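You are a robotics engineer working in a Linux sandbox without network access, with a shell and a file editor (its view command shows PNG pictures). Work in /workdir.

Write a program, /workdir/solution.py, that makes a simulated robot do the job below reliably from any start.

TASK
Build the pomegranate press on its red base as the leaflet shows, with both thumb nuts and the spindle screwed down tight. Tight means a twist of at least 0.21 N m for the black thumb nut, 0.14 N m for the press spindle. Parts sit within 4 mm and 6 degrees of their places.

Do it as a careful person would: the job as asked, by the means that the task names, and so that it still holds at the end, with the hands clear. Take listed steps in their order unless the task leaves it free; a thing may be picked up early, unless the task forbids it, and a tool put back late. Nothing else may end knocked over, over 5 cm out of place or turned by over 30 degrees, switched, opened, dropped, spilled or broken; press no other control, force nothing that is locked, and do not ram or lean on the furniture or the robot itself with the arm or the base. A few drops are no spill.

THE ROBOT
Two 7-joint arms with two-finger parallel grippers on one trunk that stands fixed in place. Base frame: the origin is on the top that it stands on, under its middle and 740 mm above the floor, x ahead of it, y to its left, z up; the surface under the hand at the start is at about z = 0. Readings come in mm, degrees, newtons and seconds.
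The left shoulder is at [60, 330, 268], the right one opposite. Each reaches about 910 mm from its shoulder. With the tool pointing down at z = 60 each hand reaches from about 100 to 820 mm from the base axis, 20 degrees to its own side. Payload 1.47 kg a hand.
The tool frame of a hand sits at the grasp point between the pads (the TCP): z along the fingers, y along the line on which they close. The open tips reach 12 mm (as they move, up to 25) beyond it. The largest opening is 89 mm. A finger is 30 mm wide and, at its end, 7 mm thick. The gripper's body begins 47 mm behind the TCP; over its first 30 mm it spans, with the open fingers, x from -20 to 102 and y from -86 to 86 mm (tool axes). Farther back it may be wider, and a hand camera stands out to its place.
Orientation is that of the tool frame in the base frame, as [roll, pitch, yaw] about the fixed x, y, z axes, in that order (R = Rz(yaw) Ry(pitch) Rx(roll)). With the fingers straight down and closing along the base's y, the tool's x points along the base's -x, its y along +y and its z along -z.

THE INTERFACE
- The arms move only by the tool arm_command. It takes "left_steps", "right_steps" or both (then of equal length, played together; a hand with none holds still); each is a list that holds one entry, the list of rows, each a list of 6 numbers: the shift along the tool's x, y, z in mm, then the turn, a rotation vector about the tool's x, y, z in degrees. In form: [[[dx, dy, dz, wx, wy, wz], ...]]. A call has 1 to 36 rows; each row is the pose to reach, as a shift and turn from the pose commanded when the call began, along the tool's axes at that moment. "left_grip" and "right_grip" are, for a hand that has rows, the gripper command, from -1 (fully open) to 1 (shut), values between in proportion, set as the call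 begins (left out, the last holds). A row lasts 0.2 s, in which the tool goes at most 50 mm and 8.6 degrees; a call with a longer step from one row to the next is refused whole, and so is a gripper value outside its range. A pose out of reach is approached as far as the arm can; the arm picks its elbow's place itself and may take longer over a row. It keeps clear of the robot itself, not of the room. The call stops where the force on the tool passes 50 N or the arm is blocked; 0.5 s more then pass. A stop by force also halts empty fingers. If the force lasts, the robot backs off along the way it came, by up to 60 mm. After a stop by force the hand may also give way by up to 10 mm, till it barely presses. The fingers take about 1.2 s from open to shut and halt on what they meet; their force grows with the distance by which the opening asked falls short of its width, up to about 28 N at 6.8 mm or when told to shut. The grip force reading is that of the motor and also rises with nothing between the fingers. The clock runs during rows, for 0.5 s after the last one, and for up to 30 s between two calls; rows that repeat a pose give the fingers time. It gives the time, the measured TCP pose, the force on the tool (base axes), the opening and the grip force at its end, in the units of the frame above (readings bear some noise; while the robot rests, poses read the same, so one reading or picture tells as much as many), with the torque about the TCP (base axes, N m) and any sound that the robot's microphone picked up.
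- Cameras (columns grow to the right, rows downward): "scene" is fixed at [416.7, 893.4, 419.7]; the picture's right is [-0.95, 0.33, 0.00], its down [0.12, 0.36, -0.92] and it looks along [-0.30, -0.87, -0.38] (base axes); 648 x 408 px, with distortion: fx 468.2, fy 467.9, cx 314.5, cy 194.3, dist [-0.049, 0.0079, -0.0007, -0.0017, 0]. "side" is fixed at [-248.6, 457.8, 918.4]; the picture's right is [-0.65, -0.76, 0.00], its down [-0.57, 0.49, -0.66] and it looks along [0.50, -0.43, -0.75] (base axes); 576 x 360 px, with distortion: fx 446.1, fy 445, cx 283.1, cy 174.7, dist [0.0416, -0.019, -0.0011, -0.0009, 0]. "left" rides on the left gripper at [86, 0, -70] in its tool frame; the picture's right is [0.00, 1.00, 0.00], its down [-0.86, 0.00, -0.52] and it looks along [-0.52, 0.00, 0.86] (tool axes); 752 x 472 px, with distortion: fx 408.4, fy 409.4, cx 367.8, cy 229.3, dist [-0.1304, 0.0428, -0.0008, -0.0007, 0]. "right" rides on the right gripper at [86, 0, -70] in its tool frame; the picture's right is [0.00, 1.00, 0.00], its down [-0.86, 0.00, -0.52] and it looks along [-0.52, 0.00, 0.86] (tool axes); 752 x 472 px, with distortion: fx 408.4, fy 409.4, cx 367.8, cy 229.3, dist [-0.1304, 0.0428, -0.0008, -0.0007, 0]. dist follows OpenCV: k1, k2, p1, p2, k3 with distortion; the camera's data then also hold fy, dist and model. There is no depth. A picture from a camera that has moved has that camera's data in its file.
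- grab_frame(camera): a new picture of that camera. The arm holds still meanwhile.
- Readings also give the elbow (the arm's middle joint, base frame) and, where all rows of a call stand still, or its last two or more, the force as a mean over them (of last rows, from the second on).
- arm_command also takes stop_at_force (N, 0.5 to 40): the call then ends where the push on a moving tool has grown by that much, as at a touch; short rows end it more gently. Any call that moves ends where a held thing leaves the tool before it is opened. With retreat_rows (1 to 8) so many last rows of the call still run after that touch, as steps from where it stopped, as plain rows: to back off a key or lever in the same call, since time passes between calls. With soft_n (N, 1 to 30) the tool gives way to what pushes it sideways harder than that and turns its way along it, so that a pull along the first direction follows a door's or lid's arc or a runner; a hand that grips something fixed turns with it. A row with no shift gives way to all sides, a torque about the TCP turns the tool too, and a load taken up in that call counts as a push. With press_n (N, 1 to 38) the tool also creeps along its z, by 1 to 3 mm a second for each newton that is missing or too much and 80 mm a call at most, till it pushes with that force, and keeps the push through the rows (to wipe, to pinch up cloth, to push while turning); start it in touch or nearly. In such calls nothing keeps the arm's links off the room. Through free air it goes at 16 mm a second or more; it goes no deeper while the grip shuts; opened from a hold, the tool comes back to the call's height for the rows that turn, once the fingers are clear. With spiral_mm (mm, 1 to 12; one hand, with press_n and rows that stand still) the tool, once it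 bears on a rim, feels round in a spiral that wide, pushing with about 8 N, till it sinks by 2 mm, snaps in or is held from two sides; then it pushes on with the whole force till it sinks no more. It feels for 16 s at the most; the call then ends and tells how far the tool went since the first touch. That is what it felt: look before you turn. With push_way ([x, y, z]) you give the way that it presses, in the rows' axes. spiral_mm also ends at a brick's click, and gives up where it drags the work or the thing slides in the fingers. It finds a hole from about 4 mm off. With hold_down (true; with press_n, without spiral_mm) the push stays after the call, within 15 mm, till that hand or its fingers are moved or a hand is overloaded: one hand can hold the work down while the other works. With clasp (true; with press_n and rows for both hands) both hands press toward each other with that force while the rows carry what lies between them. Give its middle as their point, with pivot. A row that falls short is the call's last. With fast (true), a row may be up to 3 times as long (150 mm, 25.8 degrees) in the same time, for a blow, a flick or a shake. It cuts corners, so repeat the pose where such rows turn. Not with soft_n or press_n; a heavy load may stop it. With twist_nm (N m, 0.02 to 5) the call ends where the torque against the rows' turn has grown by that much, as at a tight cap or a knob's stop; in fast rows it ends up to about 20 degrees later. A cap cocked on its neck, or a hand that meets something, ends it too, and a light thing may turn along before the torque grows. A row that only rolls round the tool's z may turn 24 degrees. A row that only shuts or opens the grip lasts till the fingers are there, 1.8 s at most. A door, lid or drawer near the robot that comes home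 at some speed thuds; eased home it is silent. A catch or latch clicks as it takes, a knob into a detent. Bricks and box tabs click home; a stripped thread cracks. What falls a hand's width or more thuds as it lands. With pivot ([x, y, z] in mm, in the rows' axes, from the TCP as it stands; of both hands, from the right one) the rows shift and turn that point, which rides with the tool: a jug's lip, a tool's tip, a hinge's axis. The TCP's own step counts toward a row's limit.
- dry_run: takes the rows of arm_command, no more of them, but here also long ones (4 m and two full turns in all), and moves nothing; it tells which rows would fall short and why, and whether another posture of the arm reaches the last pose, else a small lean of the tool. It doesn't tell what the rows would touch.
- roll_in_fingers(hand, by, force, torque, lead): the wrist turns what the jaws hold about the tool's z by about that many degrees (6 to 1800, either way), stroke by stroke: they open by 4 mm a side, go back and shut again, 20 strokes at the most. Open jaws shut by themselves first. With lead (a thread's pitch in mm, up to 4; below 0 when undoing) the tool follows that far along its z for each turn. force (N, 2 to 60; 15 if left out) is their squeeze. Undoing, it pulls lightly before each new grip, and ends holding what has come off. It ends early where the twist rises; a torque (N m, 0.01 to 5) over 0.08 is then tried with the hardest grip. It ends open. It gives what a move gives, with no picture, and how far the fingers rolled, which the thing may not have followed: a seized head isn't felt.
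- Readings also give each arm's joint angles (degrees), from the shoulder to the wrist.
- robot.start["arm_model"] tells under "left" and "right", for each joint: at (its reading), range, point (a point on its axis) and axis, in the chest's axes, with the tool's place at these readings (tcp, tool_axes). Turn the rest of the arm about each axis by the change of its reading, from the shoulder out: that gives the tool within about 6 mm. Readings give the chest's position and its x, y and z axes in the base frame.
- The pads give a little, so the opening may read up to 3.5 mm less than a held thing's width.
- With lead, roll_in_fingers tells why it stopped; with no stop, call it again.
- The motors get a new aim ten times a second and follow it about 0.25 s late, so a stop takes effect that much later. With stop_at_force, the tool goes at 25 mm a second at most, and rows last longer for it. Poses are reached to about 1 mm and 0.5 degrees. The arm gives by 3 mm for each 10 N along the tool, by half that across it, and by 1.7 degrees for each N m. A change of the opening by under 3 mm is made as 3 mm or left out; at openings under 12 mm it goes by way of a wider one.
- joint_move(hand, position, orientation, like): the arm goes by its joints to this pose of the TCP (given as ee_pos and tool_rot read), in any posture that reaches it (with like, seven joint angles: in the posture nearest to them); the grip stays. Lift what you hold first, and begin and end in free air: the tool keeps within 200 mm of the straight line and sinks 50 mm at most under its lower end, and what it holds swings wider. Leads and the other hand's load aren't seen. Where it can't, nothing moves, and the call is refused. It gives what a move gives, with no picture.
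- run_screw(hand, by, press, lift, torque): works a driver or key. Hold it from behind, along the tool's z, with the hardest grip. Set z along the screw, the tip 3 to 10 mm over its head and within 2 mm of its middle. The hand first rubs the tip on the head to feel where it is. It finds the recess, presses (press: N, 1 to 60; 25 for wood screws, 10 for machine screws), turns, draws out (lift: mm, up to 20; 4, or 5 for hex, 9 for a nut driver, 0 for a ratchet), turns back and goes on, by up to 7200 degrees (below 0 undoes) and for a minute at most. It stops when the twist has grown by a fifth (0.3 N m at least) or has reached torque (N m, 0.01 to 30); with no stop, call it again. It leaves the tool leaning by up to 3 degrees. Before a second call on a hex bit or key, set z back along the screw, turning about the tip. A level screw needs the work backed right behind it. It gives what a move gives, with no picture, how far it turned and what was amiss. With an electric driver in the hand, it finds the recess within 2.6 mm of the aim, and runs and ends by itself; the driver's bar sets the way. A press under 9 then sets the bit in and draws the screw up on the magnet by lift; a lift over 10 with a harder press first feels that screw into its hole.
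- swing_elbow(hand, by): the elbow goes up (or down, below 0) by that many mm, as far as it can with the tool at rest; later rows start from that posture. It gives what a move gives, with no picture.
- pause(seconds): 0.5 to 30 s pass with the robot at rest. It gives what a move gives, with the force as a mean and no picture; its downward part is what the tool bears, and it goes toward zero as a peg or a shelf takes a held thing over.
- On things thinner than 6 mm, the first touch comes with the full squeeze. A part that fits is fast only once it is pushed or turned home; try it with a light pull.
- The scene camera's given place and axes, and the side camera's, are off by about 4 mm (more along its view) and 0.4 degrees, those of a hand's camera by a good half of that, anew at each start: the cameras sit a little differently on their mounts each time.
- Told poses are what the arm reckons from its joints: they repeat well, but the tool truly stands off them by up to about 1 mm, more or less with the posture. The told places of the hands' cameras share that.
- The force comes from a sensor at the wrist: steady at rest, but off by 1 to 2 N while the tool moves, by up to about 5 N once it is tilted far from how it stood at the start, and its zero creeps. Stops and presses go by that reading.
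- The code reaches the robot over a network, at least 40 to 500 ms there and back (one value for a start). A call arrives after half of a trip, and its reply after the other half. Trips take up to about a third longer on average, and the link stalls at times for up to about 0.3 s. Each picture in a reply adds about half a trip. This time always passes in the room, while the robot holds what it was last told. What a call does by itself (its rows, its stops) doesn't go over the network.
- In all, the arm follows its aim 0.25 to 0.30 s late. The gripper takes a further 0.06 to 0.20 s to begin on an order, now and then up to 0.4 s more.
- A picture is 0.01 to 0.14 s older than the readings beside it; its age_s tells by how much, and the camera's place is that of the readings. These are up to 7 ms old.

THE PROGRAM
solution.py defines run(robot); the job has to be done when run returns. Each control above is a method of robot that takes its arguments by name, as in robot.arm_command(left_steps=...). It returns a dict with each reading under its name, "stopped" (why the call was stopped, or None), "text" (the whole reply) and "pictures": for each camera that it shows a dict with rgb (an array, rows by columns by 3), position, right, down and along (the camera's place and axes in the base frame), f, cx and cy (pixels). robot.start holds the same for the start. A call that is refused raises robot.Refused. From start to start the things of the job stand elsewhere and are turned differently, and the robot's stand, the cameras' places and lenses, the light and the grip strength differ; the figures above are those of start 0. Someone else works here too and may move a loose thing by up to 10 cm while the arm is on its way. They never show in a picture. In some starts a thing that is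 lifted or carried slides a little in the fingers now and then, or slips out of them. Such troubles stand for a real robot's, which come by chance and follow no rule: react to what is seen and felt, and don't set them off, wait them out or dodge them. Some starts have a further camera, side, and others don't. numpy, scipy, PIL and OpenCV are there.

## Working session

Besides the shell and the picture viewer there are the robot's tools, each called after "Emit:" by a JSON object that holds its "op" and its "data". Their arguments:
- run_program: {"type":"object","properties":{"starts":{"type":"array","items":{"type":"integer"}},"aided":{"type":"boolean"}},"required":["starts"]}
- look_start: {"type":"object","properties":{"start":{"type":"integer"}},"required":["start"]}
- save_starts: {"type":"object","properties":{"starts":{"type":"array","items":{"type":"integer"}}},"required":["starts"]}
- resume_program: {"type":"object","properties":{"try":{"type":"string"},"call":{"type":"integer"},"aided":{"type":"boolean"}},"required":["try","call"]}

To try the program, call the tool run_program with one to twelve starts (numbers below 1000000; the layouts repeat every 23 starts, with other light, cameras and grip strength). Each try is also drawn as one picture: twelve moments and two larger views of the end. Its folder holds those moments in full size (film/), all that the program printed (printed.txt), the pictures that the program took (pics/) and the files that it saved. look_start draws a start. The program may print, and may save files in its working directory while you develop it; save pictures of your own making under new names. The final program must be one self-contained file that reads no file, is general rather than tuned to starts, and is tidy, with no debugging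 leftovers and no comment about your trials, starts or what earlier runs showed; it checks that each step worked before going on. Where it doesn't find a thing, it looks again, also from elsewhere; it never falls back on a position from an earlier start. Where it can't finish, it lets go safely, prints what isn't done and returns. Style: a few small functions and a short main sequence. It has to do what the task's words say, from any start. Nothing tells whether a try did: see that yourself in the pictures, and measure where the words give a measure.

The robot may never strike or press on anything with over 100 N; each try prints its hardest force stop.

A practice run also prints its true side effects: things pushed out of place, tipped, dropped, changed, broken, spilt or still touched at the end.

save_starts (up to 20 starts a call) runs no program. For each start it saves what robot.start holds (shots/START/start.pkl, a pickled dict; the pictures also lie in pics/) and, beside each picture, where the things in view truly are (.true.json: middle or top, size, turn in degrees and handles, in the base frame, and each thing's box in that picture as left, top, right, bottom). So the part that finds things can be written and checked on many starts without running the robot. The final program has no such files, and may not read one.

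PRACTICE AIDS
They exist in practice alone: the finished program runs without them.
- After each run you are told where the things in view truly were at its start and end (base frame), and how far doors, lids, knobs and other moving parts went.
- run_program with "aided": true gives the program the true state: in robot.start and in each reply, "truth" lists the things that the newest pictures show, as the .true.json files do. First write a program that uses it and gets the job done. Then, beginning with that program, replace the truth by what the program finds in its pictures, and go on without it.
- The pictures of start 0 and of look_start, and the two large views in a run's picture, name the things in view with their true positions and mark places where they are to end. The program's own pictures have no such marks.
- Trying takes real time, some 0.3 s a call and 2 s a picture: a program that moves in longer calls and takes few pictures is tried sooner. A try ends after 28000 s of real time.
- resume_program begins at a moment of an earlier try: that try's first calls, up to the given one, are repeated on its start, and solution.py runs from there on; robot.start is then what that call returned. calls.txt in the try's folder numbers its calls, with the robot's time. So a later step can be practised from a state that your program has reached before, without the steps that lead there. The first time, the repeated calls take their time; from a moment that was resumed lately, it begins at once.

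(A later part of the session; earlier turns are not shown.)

Emit:
{"op": "run_program", "data": {"starts": [0,2,4,6,8,10,11,13,15,17,20,22], "aided": true}}

```text
start 0: the program ran to its end; ended at 510 s after 281 calls; force stops 0; side effects: pp cup was dropped, not set down; pp bridge was dropped, not set down; pp high was dropped, not set down; pp basket was dropped, not set down; pp spindle was dropped, not set down; pp head was dropped, not set down; picture: runs/025_start0/film.png
truly, at the start (base frame, mm): red press base middle [236.0, 93.0, 97.0], turned -89.0 degrees; steel juice beaker middle [129.0, -240.0, 26.0], turned -178.0 degrees; black spacer middle [403.0, -221.0, 42.0], turned 173.0 degrees; brass spacer middle [390.0, -326.0, 48.0], turned 173.0 degrees; black spacer middle [396.0, -274.0, 42.0], turned 173.0 degrees; brass spacer middle [383.0, -379.0, 48.0], turned 173.0 degrees; funnel bridge middle [242.0, 378.0, 18.0], turned 21.0 degrees; white drip spout middle [301.0, -229.0, 34.0], turned 173.0 degrees; seed basket middle [125.0, 38.0, 25.0], turned -168.0 degrees; wooden plunger middle [118.0, 176.0, 17.0], turned -153.0 degrees; red crossbar middle [273.0, 298.0, 21.0], turned 21.0 degrees; black thumb nut middle [362.0, 210.0, 9.0], turned 151.0 degrees; black thumb nut middle [361.0, 15.0, 9.0], turned 180.0 degrees; press spindle middle [287.0, -343.0, 46.0], turned -97.0 degrees; leaflet middle [519.0, 84.0, 133.0], turned -87.0 degrees; bar rest middle [257.0, 340.0, 7.0], turned 21.0 degrees
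truly, at the end (base frame, mm): red press base middle [236.0, 93.0, 97.0], turned -89.0 degrees; steel juice beaker middle [216.0, -250.0, 27.0], turned -97.0 degrees; black spacer middle [240.0, 144.0, 30.0], turned 89.0 degrees; brass spacer middle [347.0, -173.0, 13.0], turned 156.0 degrees; black spacer middle [396.0, -274.0, 42.0], turned 173.0 degrees; brass spacer middle [383.0, -379.0, 48.0], turned 173.0 degrees; funnel bridge middle [246.0, 433.0, 13.0], turned 37.0 degrees; white drip spout middle [241.0, 84.0, 39.0], turned -121.0 degrees; seed basket middle [-138.0, 85.0, 25.0], turned -45.0 degrees; wooden plunger middle [112.0, 166.0, 17.0], turned -143.0 degrees; red crossbar middle [259.0, 250.0, 7.0], turned -2.0 degrees; black thumb nut middle [350.0, 196.0, 9.0], turned 174.0 degrees; black thumb nut middle [361.0, 15.0, 9.0], turned 180.0 degrees; press spindle middle [259.0, -144.0, 10.0], turned 102.0 degrees; press parts board middle [333.0, -293.0, 20.0], turned -97.0 degrees; rock salt jar middle [270.0, 595.0, 74.0], turned 180.0 degrees

start 2: the program ran to its end; ended at 559 s after 278 calls; force stops 0; side effects: pp plunger on the floor; pp head was dropped, not set down; pp bridge was dropped, not set down; pp basket was dropped, not set down; pp cup was dropped, not set down; pp spindle was dropped, not set down; picture: runs/025_start2/film.png
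truly, at the start (base frame, mm): red press base middle [245.0, 104.0, 97.0], turned -84.0 degrees; steel juice beaker middle [64.0, -200.0, 26.0], turned -162.0 degrees; black spacer middle [365.0, -216.0, 42.0], turned 176.0 degrees; brass spacer middle [359.0, -322.0, 48.0], turned 176.0 degrees; black spacer middle [362.0, -269.0, 42.0], turned 176.0 degrees; brass spacer middle [355.0, -375.0, 48.0], turned 176.0 degrees; funnel bridge middle [258.0, 395.0, 18.0], turned 16.0 degrees; white drip spout middle [264.0, -230.0, 34.0], turned 176.0 degrees; seed basket middle [102.0, 57.0, 25.0], turned 177.0 degrees; wooden plunger middle [125.0, 138.0, 17.0], turned 152.0 degrees; red crossbar middle [281.0, 313.0, 21.0], turned 16.0 degrees; black thumb nut middle [355.0, 148.0, 9.0], turned 169.0 degrees; black thumb nut middle [359.0, 96.0, 9.0], turned -167.0 degrees; press spindle middle [257.0, -344.0, 46.0], turned -94.0 degrees; leaflet middle [512.0, 80.0, 133.0], turned -93.0 degrees; bar rest middle [269.0, 357.0, 7.0], turned 16.0 degrees
truly, at the end (base frame, mm): red press base middle [245.0, 104.0, 97.0], turned -84.0 degrees; steel juice beaker middle [49.0, -234.0, 26.0], turned -160.0 degrees; black spacer middle [351.0, -3.0, 33.0], turned 93.0 degrees; brass spacer middle [359.0, -322.0, 48.0], turned -169.0 degrees; black spacer middle [362.0, -269.0, 42.0], turned 176.0 degrees; brass spacer middle [355.0, -375.0, 48.0], turned 176.0 degrees; funnel bridge middle [282.0, 378.0, 19.0], turned 14.0 degrees; white drip spout middle [264.0, -230.0, 34.0], turned 180.0 degrees; seed basket middle [262.0, 157.0, 47.0], turned 104.0 degrees; wooden plunger middle [-405.0, -9.0, -722.0], turned -150.0 degrees; red crossbar middle [310.0, 85.0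, 45.0], turned -59.0 degrees; black thumb nut middle [407.0, 205.0, 15.0], turned -112.0 degrees; black thumb nut middle [359.0, 96.0, 9.0], turned -167.0 degrees; press spindle middle [408.0, -90.0, 30.0], turned -76.0 degrees; press parts board middle [300.0, -292.0, 20.0], turned -94.0 degrees; rock salt jar middle [270.0, 595.0, 74.0], turned 180.0 degrees

start 4: the program ran to its end; ended at 489 s after 260 calls; force stops 0; side effects: pp spindle was dropped, not set down; pp head was dropped, not set down; pp bridge was dropped, not set down; pp high was dropped, not set down; pp cup was dropped, not set down; picture: runs/025_start4/film.png
truly, at the start (base frame, mm): red press base middle [242.0, 111.0, 97.0], turned -86.0 degrees; steel juice beaker middle [101.0, -116.0, 26.0], turned -165.0 degrees; black spacer middle [384.0, -210.0, 42.0], turned -173.0 degrees; brass spacer middle [396.0, -316.0, 48.0], turned -173.0 degrees; black spacer middle [390.0, -263.0, 42.0], turned -173.0 degrees; brass spacer middle [403.0, -368.0, 48.0], turned -173.0 degrees; funnel bridge middle [248.0, 393.0, 18.0], turned -1.0 degrees; white drip spout middle [287.0, -242.0, 34.0], turned -173.0 degrees; seed basket middle [99.0, 27.0, 25.0], turned -164.0 degrees; wooden plunger middle [97.0, 124.0, 17.0], turned 151.0 degrees; red crossbar middle [246.0, 308.0, 21.0], turned -1.0 degrees; black thumb nut middle [369.0, 215.0, 9.0], turned -167.0 degrees; black thumb nut middle [374.0, 65.0, 9.0], turned 153.0 degrees; press spindle middle [301.0, -356.0, 46.0], turned -83.0 degrees; leaflet middle [529.0, 89.0, 133.0], turned -90.0 degrees; steel mill crown middle [365.0, 500.0, 25.0], turned 180.0 degrees
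truly, at the end (base frame, mm): red press base middle [242.0, 111.0, 97.0], turned -86.0 degrees; steel juice beaker middle [126.0, 110.0, 27.0], turned 148.0 degrees; black spacer middle [379.0, 60.0, 10.0], turned -10.0 degrees; brass spacer middle [378.0, -87.0, 7.0], turned -90.0 degrees; black spacer middle [390.0, -263.0, 42.0], turned -173.0 degrees; brass spacer middle [403.0, -368.0, 48.0], turned -173.0 degrees; funnel bridge middle [320.0, 196.0, 17.0], turned -80.0 degrees; white drip spout middle [254.0, 89.0, 41.0], turned -124.0 degrees; seed basket middle [101.0, 44.0, 25.0], turned -124.0 degrees; wooden plunger middle [84.0, 133.0, 17.0], turned 152.0 degrees; red crossbar middle [351.0, 85.0, 12.0], turned 70.0 degrees; black thumb nut middle [327.0, 196.0, 15.0], turned 85.0 degrees; black thumb nut middle [417.0, 20.0, 9.0], turned 179.0 degrees; press spindle middle [300.0, -355.0, 46.0], turned -82.0 degrees; press parts board middle [334.0, -297.0, 20.0], turned -83.0 degrees; rock salt jar middle [270.0, 595.0, 74.0], turned 180.0 degrees
seed basket it is not where it was
plunger it is not where it was

start 6: the program ran to its end; ended at 535 s after 269 calls; force stops 0; side effects: pp spindle was dropped, not set down; pp cup was dropped, not set down; pp bridge was dropped, not set down; pp high was dropped, not set down; pp head was dropped, not set down; picture: runs/025_start6/film.png
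truly, at the start (base frame, mm): red press base middle [256.0, 89.0, 97.0], turned -94.0 degrees; steel juice beaker middle [65.0, -158.0, 26.0], turned 141.0 degrees; black spacer middle [364.0, -203.0, 42.0], turned 176.0 degrees; brass spacer middle [357.0, -309.0, 48.0], turned 176.0 degrees; black spacer middle [360.0, -256.0, 42.0], turned 176.0 degrees; brass spacer middle [353.0, -361.0, 48.0], turned 176.0 degrees; funnel bridge middle [219.0, 395.0, 18.0], turned 17.0 degrees; white drip spout middle [263.0, -216.0, 34.0], turned 176.0 degrees; seed basket middle [145.0, -7.0, 25.0], turned 173.0 degrees; wooden plunger middle [89.0, 106.0, 17.0], turned 169.0 degrees; red crossbar middle [244.0, 313.0, 21.0], turned 17.0 degrees; black thumb nut middle [360.0, 225.0, 9.0], turned -147.0 degrees; black thumb nut middle [380.0, 71.0, 9.0], turned 169.0 degrees; press spindle middle [255.0, -331.0, 46.0], turned -94.0 degrees; leaflet middle [518.0, 135.0, 133.0], turned -90.0 degrees; press parts board middle [299.0, -279.0, 20.0], turned -94.0 degrees
truly, at the end (base frame, mm): red press base middle [256.0, 89.0, 97.0], turned -94.0 degrees; steel juice beaker middle [305.0, -88.0, 26.0], turned 145.0 degrees; black spacer middle [363.0, -110.0, 10.0], turned -166.0 degrees; brass spacer middle [398.0, -129.0, 7.0], turned 179.0 degrees; black spacer middle [361.0, -256.0, 42.0], turned 176.0 degrees; brass spacer middle [353.0, -361.0, 48.0], turned 176.0 degrees; funnel bridge middle [289.0, 94.0, 34.0], turned -101.0 degrees; white drip spout middle [308.0, -87.0, 48.0], turned -153.0 degrees; seed basket middle [135.0, -3.0, 25.0], turned -178.0 degrees; wooden plunger middle [223.0, 65.0, 42.0], turned -135.0 degrees; red crossbar middle [246.0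, 313.0, 21.0], turned 14.0 degrees; black thumb nut middle [305.0, 189.0, 29.0], turned -51.0 degrees; black thumb nut middle [380.0, 71.0, 9.0], turned 169.0 degrees; press spindle middle [412.0, 160.0, 17.0], turned 32.0 degrees; press parts board middle [299.0, -279.0, 20.0], turned -94.0 degrees; rock salt jar middle [270.0, 595.0, 74.0], turned 180.0 degrees
seed basket it is not where it was

start 8: the program ran to its end; ended at 483 s after 280 calls; force stops 0; side effects: pp basket was dropped, not set down; pp spindle was dropped, not set down; pp cup was dropped, not set down; pp bridge was dropped, not set down; pp head was dropped, not set down; pp high was dropped, not set down; picture: runs/025_start8/film.png
truly, at the start (base frame, mm): red press base middle [240.0, 94.0, 97.0], turned -97.0 degrees; steel juice beaker middle [109.0, -200.0, 26.0], turned -159.0 degrees; black spacer middle [384.0, -208.0, 42.0], turned -173.0 degrees; brass spacer middle [397.0, -313.0, 48.0], turned -173.0 degrees; black spacer middle [391.0, -261.0, 42.0], turned -173.0 degrees; brass spacer middle [404.0, -366.0, 48.0], turned -173.0 degrees; funnel bridge middle [328.0, 359.0, 18.0], turned -6.0 degrees; white drip spout middle [288.0, -240.0, 34.0], turned -173.0 degrees; seed basket middle [101.0, 48.0, 25.0], turned 175.0 degrees; wooden plunger middle [102.0, 155.0, 17.0], turned 167.0 degrees; red crossbar middle [319.0, 274.0, 21.0], turned -6.0 degrees; black thumb nut middle [354.0, 199.0, 9.0], turned 158.0 degrees; black thumb nut middle [344.0, 128.0, 9.0], turned -168.0 degrees; press spindle middle [302.0, -355.0, 46.0], turned -83.0 degrees; leaflet middle [524.0, 50.0, 133.0], turned -90.0 degrees; bar rest middle [324.0, 319.0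, 7.0], turned -6.0 degrees
truly, at the end (base frame, mm): red press base middle [240.0, 94.0, 97.0], turned -97.0 degrees; steel juice beaker middle [222.0, -48.0, 26.0], turned -81.0 degrees; black spacer middle [322.0, -145.0, 10.0], turned -36.0 degrees; brass spacer middle [408.0, -290.0, 48.0], turned -155.0 degrees; black spacer middle [391.0, -261.0, 42.0], turned -173.0 degrees; brass spacer middle [404.0, -366.0, 48.0], turned -173.0 degrees; funnel bridge middle [340.0, 334.0, 18.0], turned -1.0 degrees; white drip spout middle [251.0, 90.0, 39.0], turned -131.0 degrees; seed basket middle [84.0, 91.0, 25.0], turned 172.0 degrees; wooden plunger middle [99.0, 149.0, 17.0], turned -176.0 degrees; red crossbar middle [254.0, 159.0, 37.0], turned 38.0 degrees; black thumb nut middle [354.0, 199.0, 9.0], turned 158.0 degrees; black thumb nut middle [358.0, 129.0, 9.0], turned -140.0 degrees; press spindle middle [328.0, 42.0, 10.0], turned -60.0 degrees; press parts board middle [335.0, -295.0, 20.0], turned -83.0 degrees; rock salt jar middle [270.0, 595.0, 74.0], turned 180.0 degrees

start 10: the program crashed; ended at 237 s after 131 calls; force stops 0; side effects: pp low is still touched; picture: runs/025_start10/film.png
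truly, at the start (base frame, mm): red press base middle [375.0, 130.0, 97.0], turned -90.0 degrees; steel juice beaker middle [146.0, -74.0, 26.0], turned -156.0 degrees; black spacer middle [484.0, -221.0, 42.0], turned 176.0 degrees; brass spacer middle [477.0, -327.0, 48.0], turned 176.0 degrees; black spacer middle [481.0, -274.0, 42.0], turned 176.0 degrees; brass spacer middle [474.0, -380.0, 48.0], turned 176.0 degrees; funnel bridge middle [393.0, 411.0, 18.0], turned -1.0 degrees; white drip spout middle [383.0, -235.0, 34.0], turned 176.0 degrees; seed basket middle [202.0, 58.0, 25.0], turned 176.0 degrees; wooden plunger middle [199.0, 187.0, 17.0], turned 142.0 degrees; red crossbar middle [392.0, 326.0, 21.0], turned -1.0 degrees; black thumb nut middle [475.0, 206.0, 9.0], turned -166.0 degrees; black thumb nut middle [481.0, 105.0, 9.0], turned -168.0 degrees; press spindle middle [376.0, -350.0, 46.0], turned -94.0 degrees; leaflet middle [614.0, 88.0, 133.0], turned -90.0 degrees; bar rest middle [393.0, 371.0, 7.0], turned -1.0 degrees
truly, at the end (base frame, mm): red press base middle [375.0, 130.0, 97.0], turned -90.0 degrees; steel juice beaker middle [207.0, -20.0, 26.0], turned -128.0 degrees; black spacer middle [482.0, -72.0, 261.0], turned 114.0 degrees; brass spacer middle [477.0, -327.0, 48.0], turned 176.0 degrees; black spacer middle [481.0, -274.0, 42.0], turned 176.0 degrees; brass spacer middle [474.0, -380.0, 48.0], turned 176.0 degrees; funnel bridge middle [393.0, 411.0, 18.0], turned -1.0 degrees; white drip spout middle [410.0, -157.0, 22.0], turned -154.0 degrees; seed basket middle [237.0, 101.0, 25.0], turned -166.0 degrees; wooden plunger middle [65.0, 189.0, 17.0], turned -90.0 degrees; red crossbar middle [392.0, 326.0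, 21.0], turned -1.0 degrees; black thumb nut middle [475.0, 206.0, 9.0], turned -166.0 degrees; black thumb nut middle [481.0, 105.0, 9.0], turned -168.0 degrees; press spindle middle [376.0, -350.0, 46.0], turned -94.0 degrees; leaflet middle [614.0, 88.0, 133.0], turned -90.0 degrees; rock salt jar middle [370.0, 595.0, 74.0], turned 180.0 degrees
Traceback (most recent call last):
  File "solution.py", line 1214, in run
    try: _run(robot)
         ~~~~^^^^^^^
  File "solution.py", line 1234, in _run
    arm.follow(way[k:k + 4], **{f'{arm.side}_grip': -1.})
    ~~~~~~~~~~^^^^^^^^^^^^^^^^^^^^^^^^^^^^^^^^^^^^^^^^^^^
  File "solution.py", line 1182, in g
    w = _who(); r = f(*a, **k); after(w, r, *a, **k); return r
                    ~^^^^^^^^^
  File "solution.py", line 593, in follow
    self.reading = self.robot.arm_command(**self.rows(path[i:i + 36]), **options)
                   ~~~~~~~~~~~~~~~~~~~~~~^^^^^^^^^^^^^^^^^^^^^^^^^^^^^^^^^^^^^^^^
Refused: row 1 steps farther than a row can; nothing moved

start 11: the program ran to its end; ended at 487 s after 275 calls; force stops 0; side effects: pp bridge was dropped, not set down; pp spindle was dropped, not set down; pp high was dropped, not set down; pp cup was dropped, not set down; pp basket was dropped, not set down; picture: runs/025_start11/film.png
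truly, at the start (base frame, mm): red press base middle [267.0, 111.0, 97.0], turned -89.0 degrees; steel juice beaker middle [29.0, -147.0, 26.0], turned -167.0 degrees; black spacer middle [412.0, -225.0, 42.0], turned 174.0 degrees; brass spacer middle [400.0, -331.0, 48.0], turned 174.0 degrees; black spacer middle [406.0, -278.0, 42.0], turned 174.0 degrees; brass spacer middle [394.0, -383.0, 48.0], turned 174.0 degrees; funnel bridge middle [308.0, 378.0, 18.0], turned 3.0 degrees; white drip spout middle [310.0, -234.0, 34.0], turned 174.0 degrees; seed basket middle [219.0, -51.0, 25.0], turned -147.0 degrees; wooden plunger middle [145.0, 131.0, 17.0], turned -166.0 degrees; red crossbar middle [313.0, 293.0, 21.0], turned 3.0 degrees; black thumb nut middle [378.0, 221.0, 9.0], turned -154.0 degrees; black thumb nut middle [381.0, 55.0, 9.0], turned 153.0 degrees; press spindle middle [298.0, -349.0, 46.0], turned -96.0 degrees; leaflet middle [524.0, 66.0, 133.0], turned -89.0 degrees; bar rest middle [311.0, 338.0, 7.0], turned 3.0 degrees
truly, at the end (base frame, mm): red press base middle [267.0, 111.0, 97.0], turned -89.0 degrees; steel juice beaker middle [136.0, -77.0, 26.0], turned -148.0 degrees; black spacer middle [398.0, -156.0, 10.0], turned -2.0 degrees; brass spacer middle [335.0, -51.0, 7.0], turned 4.0 degrees; black spacer middle [406.0, -278.0, 42.0], turned 174.0 degrees; brass spacer middle [394.0, -383.0, 48.0], turned 174.0 degrees; funnel bridge middle [358.0, 220.0, 22.0], turned -68.0 degrees; white drip spout middle [261.0, 108.0, 39.0], turned -95.0 degrees; seed basket middle [223.0, -247.0, 26.0], turned -65.0 degrees; wooden plunger middle [14.0, 110.0, 18.0], turned -68.0 degrees; red crossbar middle [313.0, 293.0, 21.0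], turned 3.0 degrees; black thumb nut middle [388.0, 225.0, 9.0], turned -100.0 degrees; black thumb nut middle [386.0, 49.0, 9.0], turned 152.0 degrees; press spindle middle [380.0, 86.0, 10.0], turned -24.0 degrees; press parts board middle [343.0, -298.0, 20.0], turned -96.0 degrees; rock salt jar middle [270.0, 595.0, 74.0], turned 180.0 degrees
crossbar something is in the way of the hand

start 13: the program ran to its end; ended at 470 s after 281 calls; force stops 0; side effects: pp head was dropped, not set down; pp bridge was dropped, not set down; pp high was dropped, not set down; pp spindle was dropped, not set down; pp basket was dropped, not set down; pp cup was dropped, not set down; picture: runs/025_start13/film.png
truly, at the start (base frame, mm): red press base middle [253.0, 86.0, 97.0], turned -91.0 degrees; steel juice beaker middle [62.0, -222.0, 26.0], turned -154.0 degrees; black spacer middle [360.0, -207.0, 42.0], turned 179.0 degrees; brass spacer middle [359.0, -313.0, 48.0], turned 179.0 degrees; black spacer middle [360.0, -260.0, 42.0], turned 179.0 degrees; brass spacer middle [359.0, -366.0, 48.0], turned 179.0 degrees; funnel bridge middle [326.0, 374.0, 18.0], turned 0.0 degrees; white drip spout middle [260.0, -226.0, 34.0], turned 179.0 degrees; seed basket middle [116.0, 0.0, 25.0], turned -162.0 degrees; wooden plunger middle [164.0, 248.0, 17.0], turned 161.0 degrees; red crossbar middle [326.0, 289.0, 21.0], turned 0.0 degrees; black thumb nut middle [362.0, 201.0, 9.0], turned -175.0 degrees; black thumb nut middle [399.0, 149.0, 9.0], turned -162.0 degrees; press spindle middle [259.0, -341.0, 46.0], turned -91.0 degrees; leaflet middle [532.0, 45.0, 133.0], turned -90.0 degrees; steel mill crown middle [365.0, 500.0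, 25.0], turned 180.0 degrees
truly, at the end (base frame, mm): red press base middle [253.0, 86.0, 97.0], turned -91.0 degrees; steel juice beaker middle [-281.0, -262.0, -712.0], turned -104.0 degrees; black spacer middle [304.0, 228.0, 10.0], turned -98.0 degrees; brass spacer middle [333.0, 19.0, 7.0], turned -4.0 degrees; black spacer middle [360.0, -260.0, 42.0], turned 179.0 degrees; brass spacer middle [359.0, -366.0, 48.0], turned 179.0 degrees; funnel bridge middle [367.0, 124.0, 5.0], turned -94.0 degrees; white drip spout middle [260.0, -227.0, 34.0], turned -177.0 degrees; seed basket middle [251.0, 87.0, 45.0], turned -116.0 degrees; wooden plunger middle [173.0, 250.0, 17.0], turned 163.0 degrees; red crossbar middle [328.0, 285.0, 21.0], turned 6.0 degrees; black thumb nut middle [330.0, 195.0, 15.0], turned -90.0 degrees; black thumb nut middle [411.0, 154.0, 9.0], turned -156.0 degrees; press spindle middle [315.0, -315.0, 19.0], turned -84.0 degrees; press parts board middle [300.0, -286.0, 20.0], turned -91.0 degrees; rock salt jar middle [270.0, 595.0, 74.0], turned 180.0 degrees

start 15: the program ran to its end; ended at 525 s after 282 calls; force stops 0; side effects: pp bridge was dropped, not set down; pp spindle was dropped, not set down; pp high was dropped, not set down; pp head was dropped, not set down; pp cup was dropped, not set down; pp basket was dropped, not set down; picture: runs/025_start15/film.png
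truly, at the start (base frame, mm): red press base middle [254.0, 115.0, 97.0], turned -81.0 degrees; steel juice beaker middle [173.0, -119.0, 26.0], turned -164.0 degrees; black spacer middle [365.0, -197.0, 42.0], turned -178.0 degrees; brass spacer middle [370.0, -303.0, 48.0], turned -178.0 degrees; black spacer middle [368.0, -250.0, 42.0], turned -178.0 degrees; brass spacer middle [372.0, -356.0, 48.0], turned -178.0 degrees; funnel bridge middle [377.0, 392.0, 18.0], turned -2.0 degrees; white drip spout middle [266.0, -221.0, 34.0], turned -178.0 degrees; seed basket middle [125.0, -9.0, 25.0], turned 165.0 degrees; wooden plunger middle [105.0, 187.0, 17.0], turned 158.0 degrees; red crossbar middle [375.0, 307.0, 21.0], turned -2.0 degrees; black thumb nut middle [384.0, 190.0, 9.0], turned 176.0 degrees; black thumb nut middle [379.0, 67.0, 9.0], turned 173.0 degrees; press spindle middle [271.0, -336.0, 46.0], turned -88.0 degrees; leaflet middle [526.0, 8.0, 133.0], turned -89.0 degrees; bar rest middle [376.0, 352.0, 7.0], turned -2.0 degrees
truly, at the end (base frame, mm): red press base middle [254.0, 115.0, 97.0], turned -81.0 degrees; steel juice beaker middle [241.0, 68.0, 50.0], turned -94.0 degrees; black spacer middle [106.0, -107.0, 10.0], turned 158.0 degrees; brass spacer middle [387.0, -115.0, 7.0], turned 104.0 degrees; black spacer middle [368.0, -250.0, 42.0], turned -178.0 degrees; brass spacer middle [372.0, -356.0, 48.0], turned -178.0 degrees; funnel bridge middle [380.0, 382.0, 18.0], turned -9.0 degrees; white drip spout middle [265.0, -221.0, 34.0], turned 177.0 degrees; seed basket middle [157.0, 34.0, 25.0], turned -161.0 degrees; wooden plunger middle [164.0, 149.0, 17.0], turned 174.0 degrees; red crossbar middle [376.0, 309.0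, 21.0], turned 0.0 degrees; black thumb nut middle [323.0, 202.0, 9.0], turned -13.0 degrees; black thumb nut middle [379.0, 67.0, 9.0], turned 173.0 degrees; press spindle middle [336.0, -225.0, 21.0], turned -3.0 degrees; press parts board middle [309.0, -280.0, 20.0], turned -88.0 degrees; rock salt jar middle [270.0, 595.0, 74.0], turned 180.0 degrees

start 17: the program ran to its end; ended at 470 s after 275 calls; force stops 0; side effects: pp bridge was dropped, not set down; pp cup was dropped, not set down; pp basket was dropped, not set down; pp high was dropped, not set down; pp spindle was dropped, not set down; pp head was dropped, not set down; picture: runs/025_start17/film.png
truly, at the start (base frame, mm): red press base middle [248.0, 135.0, 97.0], turned -100.0 degrees; steel juice beaker middle [217.0, -101.0, 26.0], turned -166.0 degrees; black spacer middle [381.0, -217.0, 42.0], turned -178.0 degrees; brass spacer middle [385.0, -323.0, 48.0], turned -178.0 degrees; black spacer middle [383.0, -270.0, 42.0], turned -178.0 degrees; brass spacer middle [387.0, -376.0, 48.0], turned -178.0 degrees; funnel bridge middle [238.0, 404.0, 18.0], turned 6.0 degrees; white drip spout middle [282.0, -241.0, 34.0], turned -178.0 degrees; seed basket middle [121.0, -6.0, 25.0], turned -150.0 degrees; wooden plunger middle [104.0, 114.0, 17.0], turned -167.0 degrees; red crossbar middle [246.0, 319.0, 21.0], turned 6.0 degrees; black thumb nut middle [370.0, 191.0, 9.0], turned -168.0 degrees; black thumb nut middle [364.0, 42.0, 9.0], turned -170.0 degrees; press spindle middle [286.0, -356.0, 46.0], turned -88.0 degrees; leaflet middle [521.0, 48.0, 133.0], turned -87.0 degrees; bar rest middle [242.0, 364.0, 7.0], turned 6.0 degrees
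truly, at the end (base frame, mm): red press base middle [248.0, 135.0, 97.0], turned -100.0 degrees; steel juice beaker middle [251.0, -111.0, 28.0], turned -88.0 degrees; black spacer middle [429.0, -197.0, 17.0], turned 107.0 degrees; brass spacer middle [381.0, -72.0, 7.0], turned -74.0 degrees; black spacer middle [383.0, -270.0, 42.0], turned -178.0 degrees; brass spacer middle [387.0, -376.0, 48.0], turned -178.0 degrees; funnel bridge middle [110.0, 235.0, 5.0], turned 31.0 degrees; white drip spout middle [311.0, -125.0, 22.0], turned -85.0 degrees; seed basket middle [247.0, 126.0, 50.0], turned -85.0 degrees; wooden plunger middle [155.0, 114.0, 17.0], turned -141.0 degrees; red crossbar middle [283.0, 279.0, 20.0], turned -71.0 degrees; black thumb nut middle [367.0, 220.0, 9.0], turned -165.0 degrees; black thumb nut middle [364.0, 42.0, 9.0], turned -170.0 degrees; press spindle middle [403.0, 144.0, 10.0], turned -150.0 degrees; press parts board middle [324.0, -299.0, 20.0], turned -88.0 degrees; rock salt jar middle [270.0, 595.0, 74.0], turned -180.0 degrees
thumb nut it is not where it was

start 20: the program ran to its end; ended at 528 s after 285 calls; force stops 0; side effects: pp head was dropped, not set down; pp spindle was dropped, not set down; pp bridge was dropped, not set down; pp cup was dropped, not set down; pp basket was dropped, not set down; picture: runs/025_start20/film.png
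truly, at the start (base frame, mm): red press base middle [232.0, 113.0, 97.0], turned -91.0 degrees; steel juice beaker middle [216.0, -255.0, 26.0], turned 163.0 degrees; black spacer middle [422.0, -210.0, 42.0], turned -178.0 degrees; brass spacer middle [426.0, -315.0, 48.0], turned -178.0 degrees; black spacer middle [424.0, -262.0, 42.0], turned -178.0 degrees; brass spacer middle [428.0, -368.0, 48.0], turned -178.0 degrees; funnel bridge middle [358.0, 416.0, 18.0], turned 2.0 degrees; white drip spout middle [323.0, -233.0, 34.0], turned -178.0 degrees; seed basket middle [104.0, 35.0, 25.0], turned -162.0 degrees; wooden plunger middle [101.0, 184.0, 17.0], turned -150.0 degrees; red crossbar middle [362.0, 331.0, 21.0], turned 2.0 degrees; black thumb nut middle [340.0, 195.0, 9.0], turned 178.0 degrees; black thumb nut middle [348.0, 128.0, 9.0], turned 159.0 degrees; press spindle middle [327.0, -348.0, 46.0], turned -88.0 degrees; steel mill crown middle [365.0, 500.0, 25.0], turned 180.0 degrees; leaflet middle [516.0, 49.0, 133.0], turned -93.0 degrees
truly, at the end (base frame, mm): red press base middle [232.0, 113.0, 97.0], turned -91.0 degrees; steel juice beaker middle [153.0, -270.0, 28.0], turned -52.0 degrees; black spacer middle [404.0, -19.0, 10.0], turned 173.0 degrees; brass spacer middle [426.0, -315.0, 48.0], turned -155.0 degrees; black spacer middle [424.0, -262.0, 42.0], turned -178.0 degrees; brass spacer middle [428.0, -368.0, 48.0], turned -178.0 degrees; funnel bridge middle [360.0, 415.0, 18.0], turned 2.0 degrees; white drip spout middle [198.0, -121.0, 22.0], turned -158.0 degrees; seed basket middle [92.0, 103.0, 26.0], turned -120.0 degrees; wooden plunger middle [128.0, 157.0, 17.0], turned -105.0 degrees; red crossbar middle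 [347.0, 104.0, 7.0], turned -109.0 degrees; black thumb nut middle [258.0, 191.0, 29.0], turned 5.0 degrees; black thumb nut middle [409.0, 133.0, 9.0], turned 161.0 degrees; press spindle middle [404.0, -133.0, 18.0], turned -43.0 degrees; press parts board middle [365.0, -292.0, 20.0], turned -88.0 degrees; rock salt jar middle [270.0, 595.0, 74.0], turned 180.0 degrees

start 22: the program ran to its end; ended at 485 s after 273 calls; force stops 0; side effects: pp bridge was dropped, not set down; pp basket was dropped, not set down; pp high was dropped, not set down; pp cup was dropped, not set down; pp head was dropped, not set down; pp spindle was dropped, not set down; picture: runs/025_start22/film.png
truly, at the start (base frame, mm): red press base middle [234.0, 139.0, 97.0], turned -87.0 degrees; steel juice beaker middle [77.0, -197.0, 26.0], turned -149.0 degrees; black spacer middle [358.0, -170.0, 42.0], turned 179.0 degrees; brass spacer middle [356.0, -276.0, 48.0], turned 179.0 degrees; black spacer middle [357.0, -223.0, 42.0], turned 179.0 degrees; brass spacer middle [355.0, -329.0, 48.0], turned 179.0 degrees; funnel bridge middle [304.0, 415.0, 18.0], turned 0.0 degrees; white drip spout middle [257.0, -188.0, 34.0], turned 179.0 degrees; seed basket middle [213.0, -41.0, 25.0], turned -165.0 degrees; wooden plunger middle [112.0, 57.0, 17.0], turned -171.0 degrees; red crossbar middle [304.0, 330.0, 21.0], turned 0.0 degrees; black thumb nut middle [335.0, 42.0, 9.0], turned -171.0 degrees; black thumb nut middle [379.0, 130.0, 9.0], turned 179.0 degrees; press spindle middle [255.0, -303.0, 46.0], turned -91.0 degrees; leaflet middle [509.0, 58.0, 133.0], turned -91.0 degrees; steel mill crown middle [365.0, 500.0, 25.0], turned 180.0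 degrees
truly, at the end (base frame, mm): red press base middle [234.0, 139.0, 97.0], turned -87.0 degrees; steel juice beaker middle [226.0, 148.0, 52.0], turned 74.0 degrees; black spacer middle [361.0, -148.0, 42.0], turned 169.0 degrees; brass spacer middle [266.0, 11.0, 20.0], turned -31.0 degrees; black spacer middle [357.0, -223.0, 42.0], turned 179.0 degrees; brass spacer middle [355.0, -329.0, 48.0], turned 179.0 degrees; funnel bridge middle [306.0, 420.0, 18.0], turned 1.0 degrees; white drip spout middle [258.0, -189.0, 34.0], turned -178.0 degrees; seed basket middle [30.0, -121.0, 25.0], turned -105.0 degrees; wooden plunger middle [158.0, 104.0, 26.0], turned 123.0 degrees; red crossbar middle [289.0, 271.0, 7.0], turned 8.0 degrees; black thumb nut middle [335.0, 42.0, 9.0], turned -171.0 degrees; black thumb nut middle [337.0, 184.0, 9.0], turned -176.0 degrees; press spindle middle [269.0, -270.0, 41.0], turned -6.0 degrees; press parts board middle [296.0, -249.0, 20.0], turned -91.0 degrees; rock salt jar middle [270.0, 595.0, 74.0], turned 180.0 degrees
thumb nut it is not where it was
```

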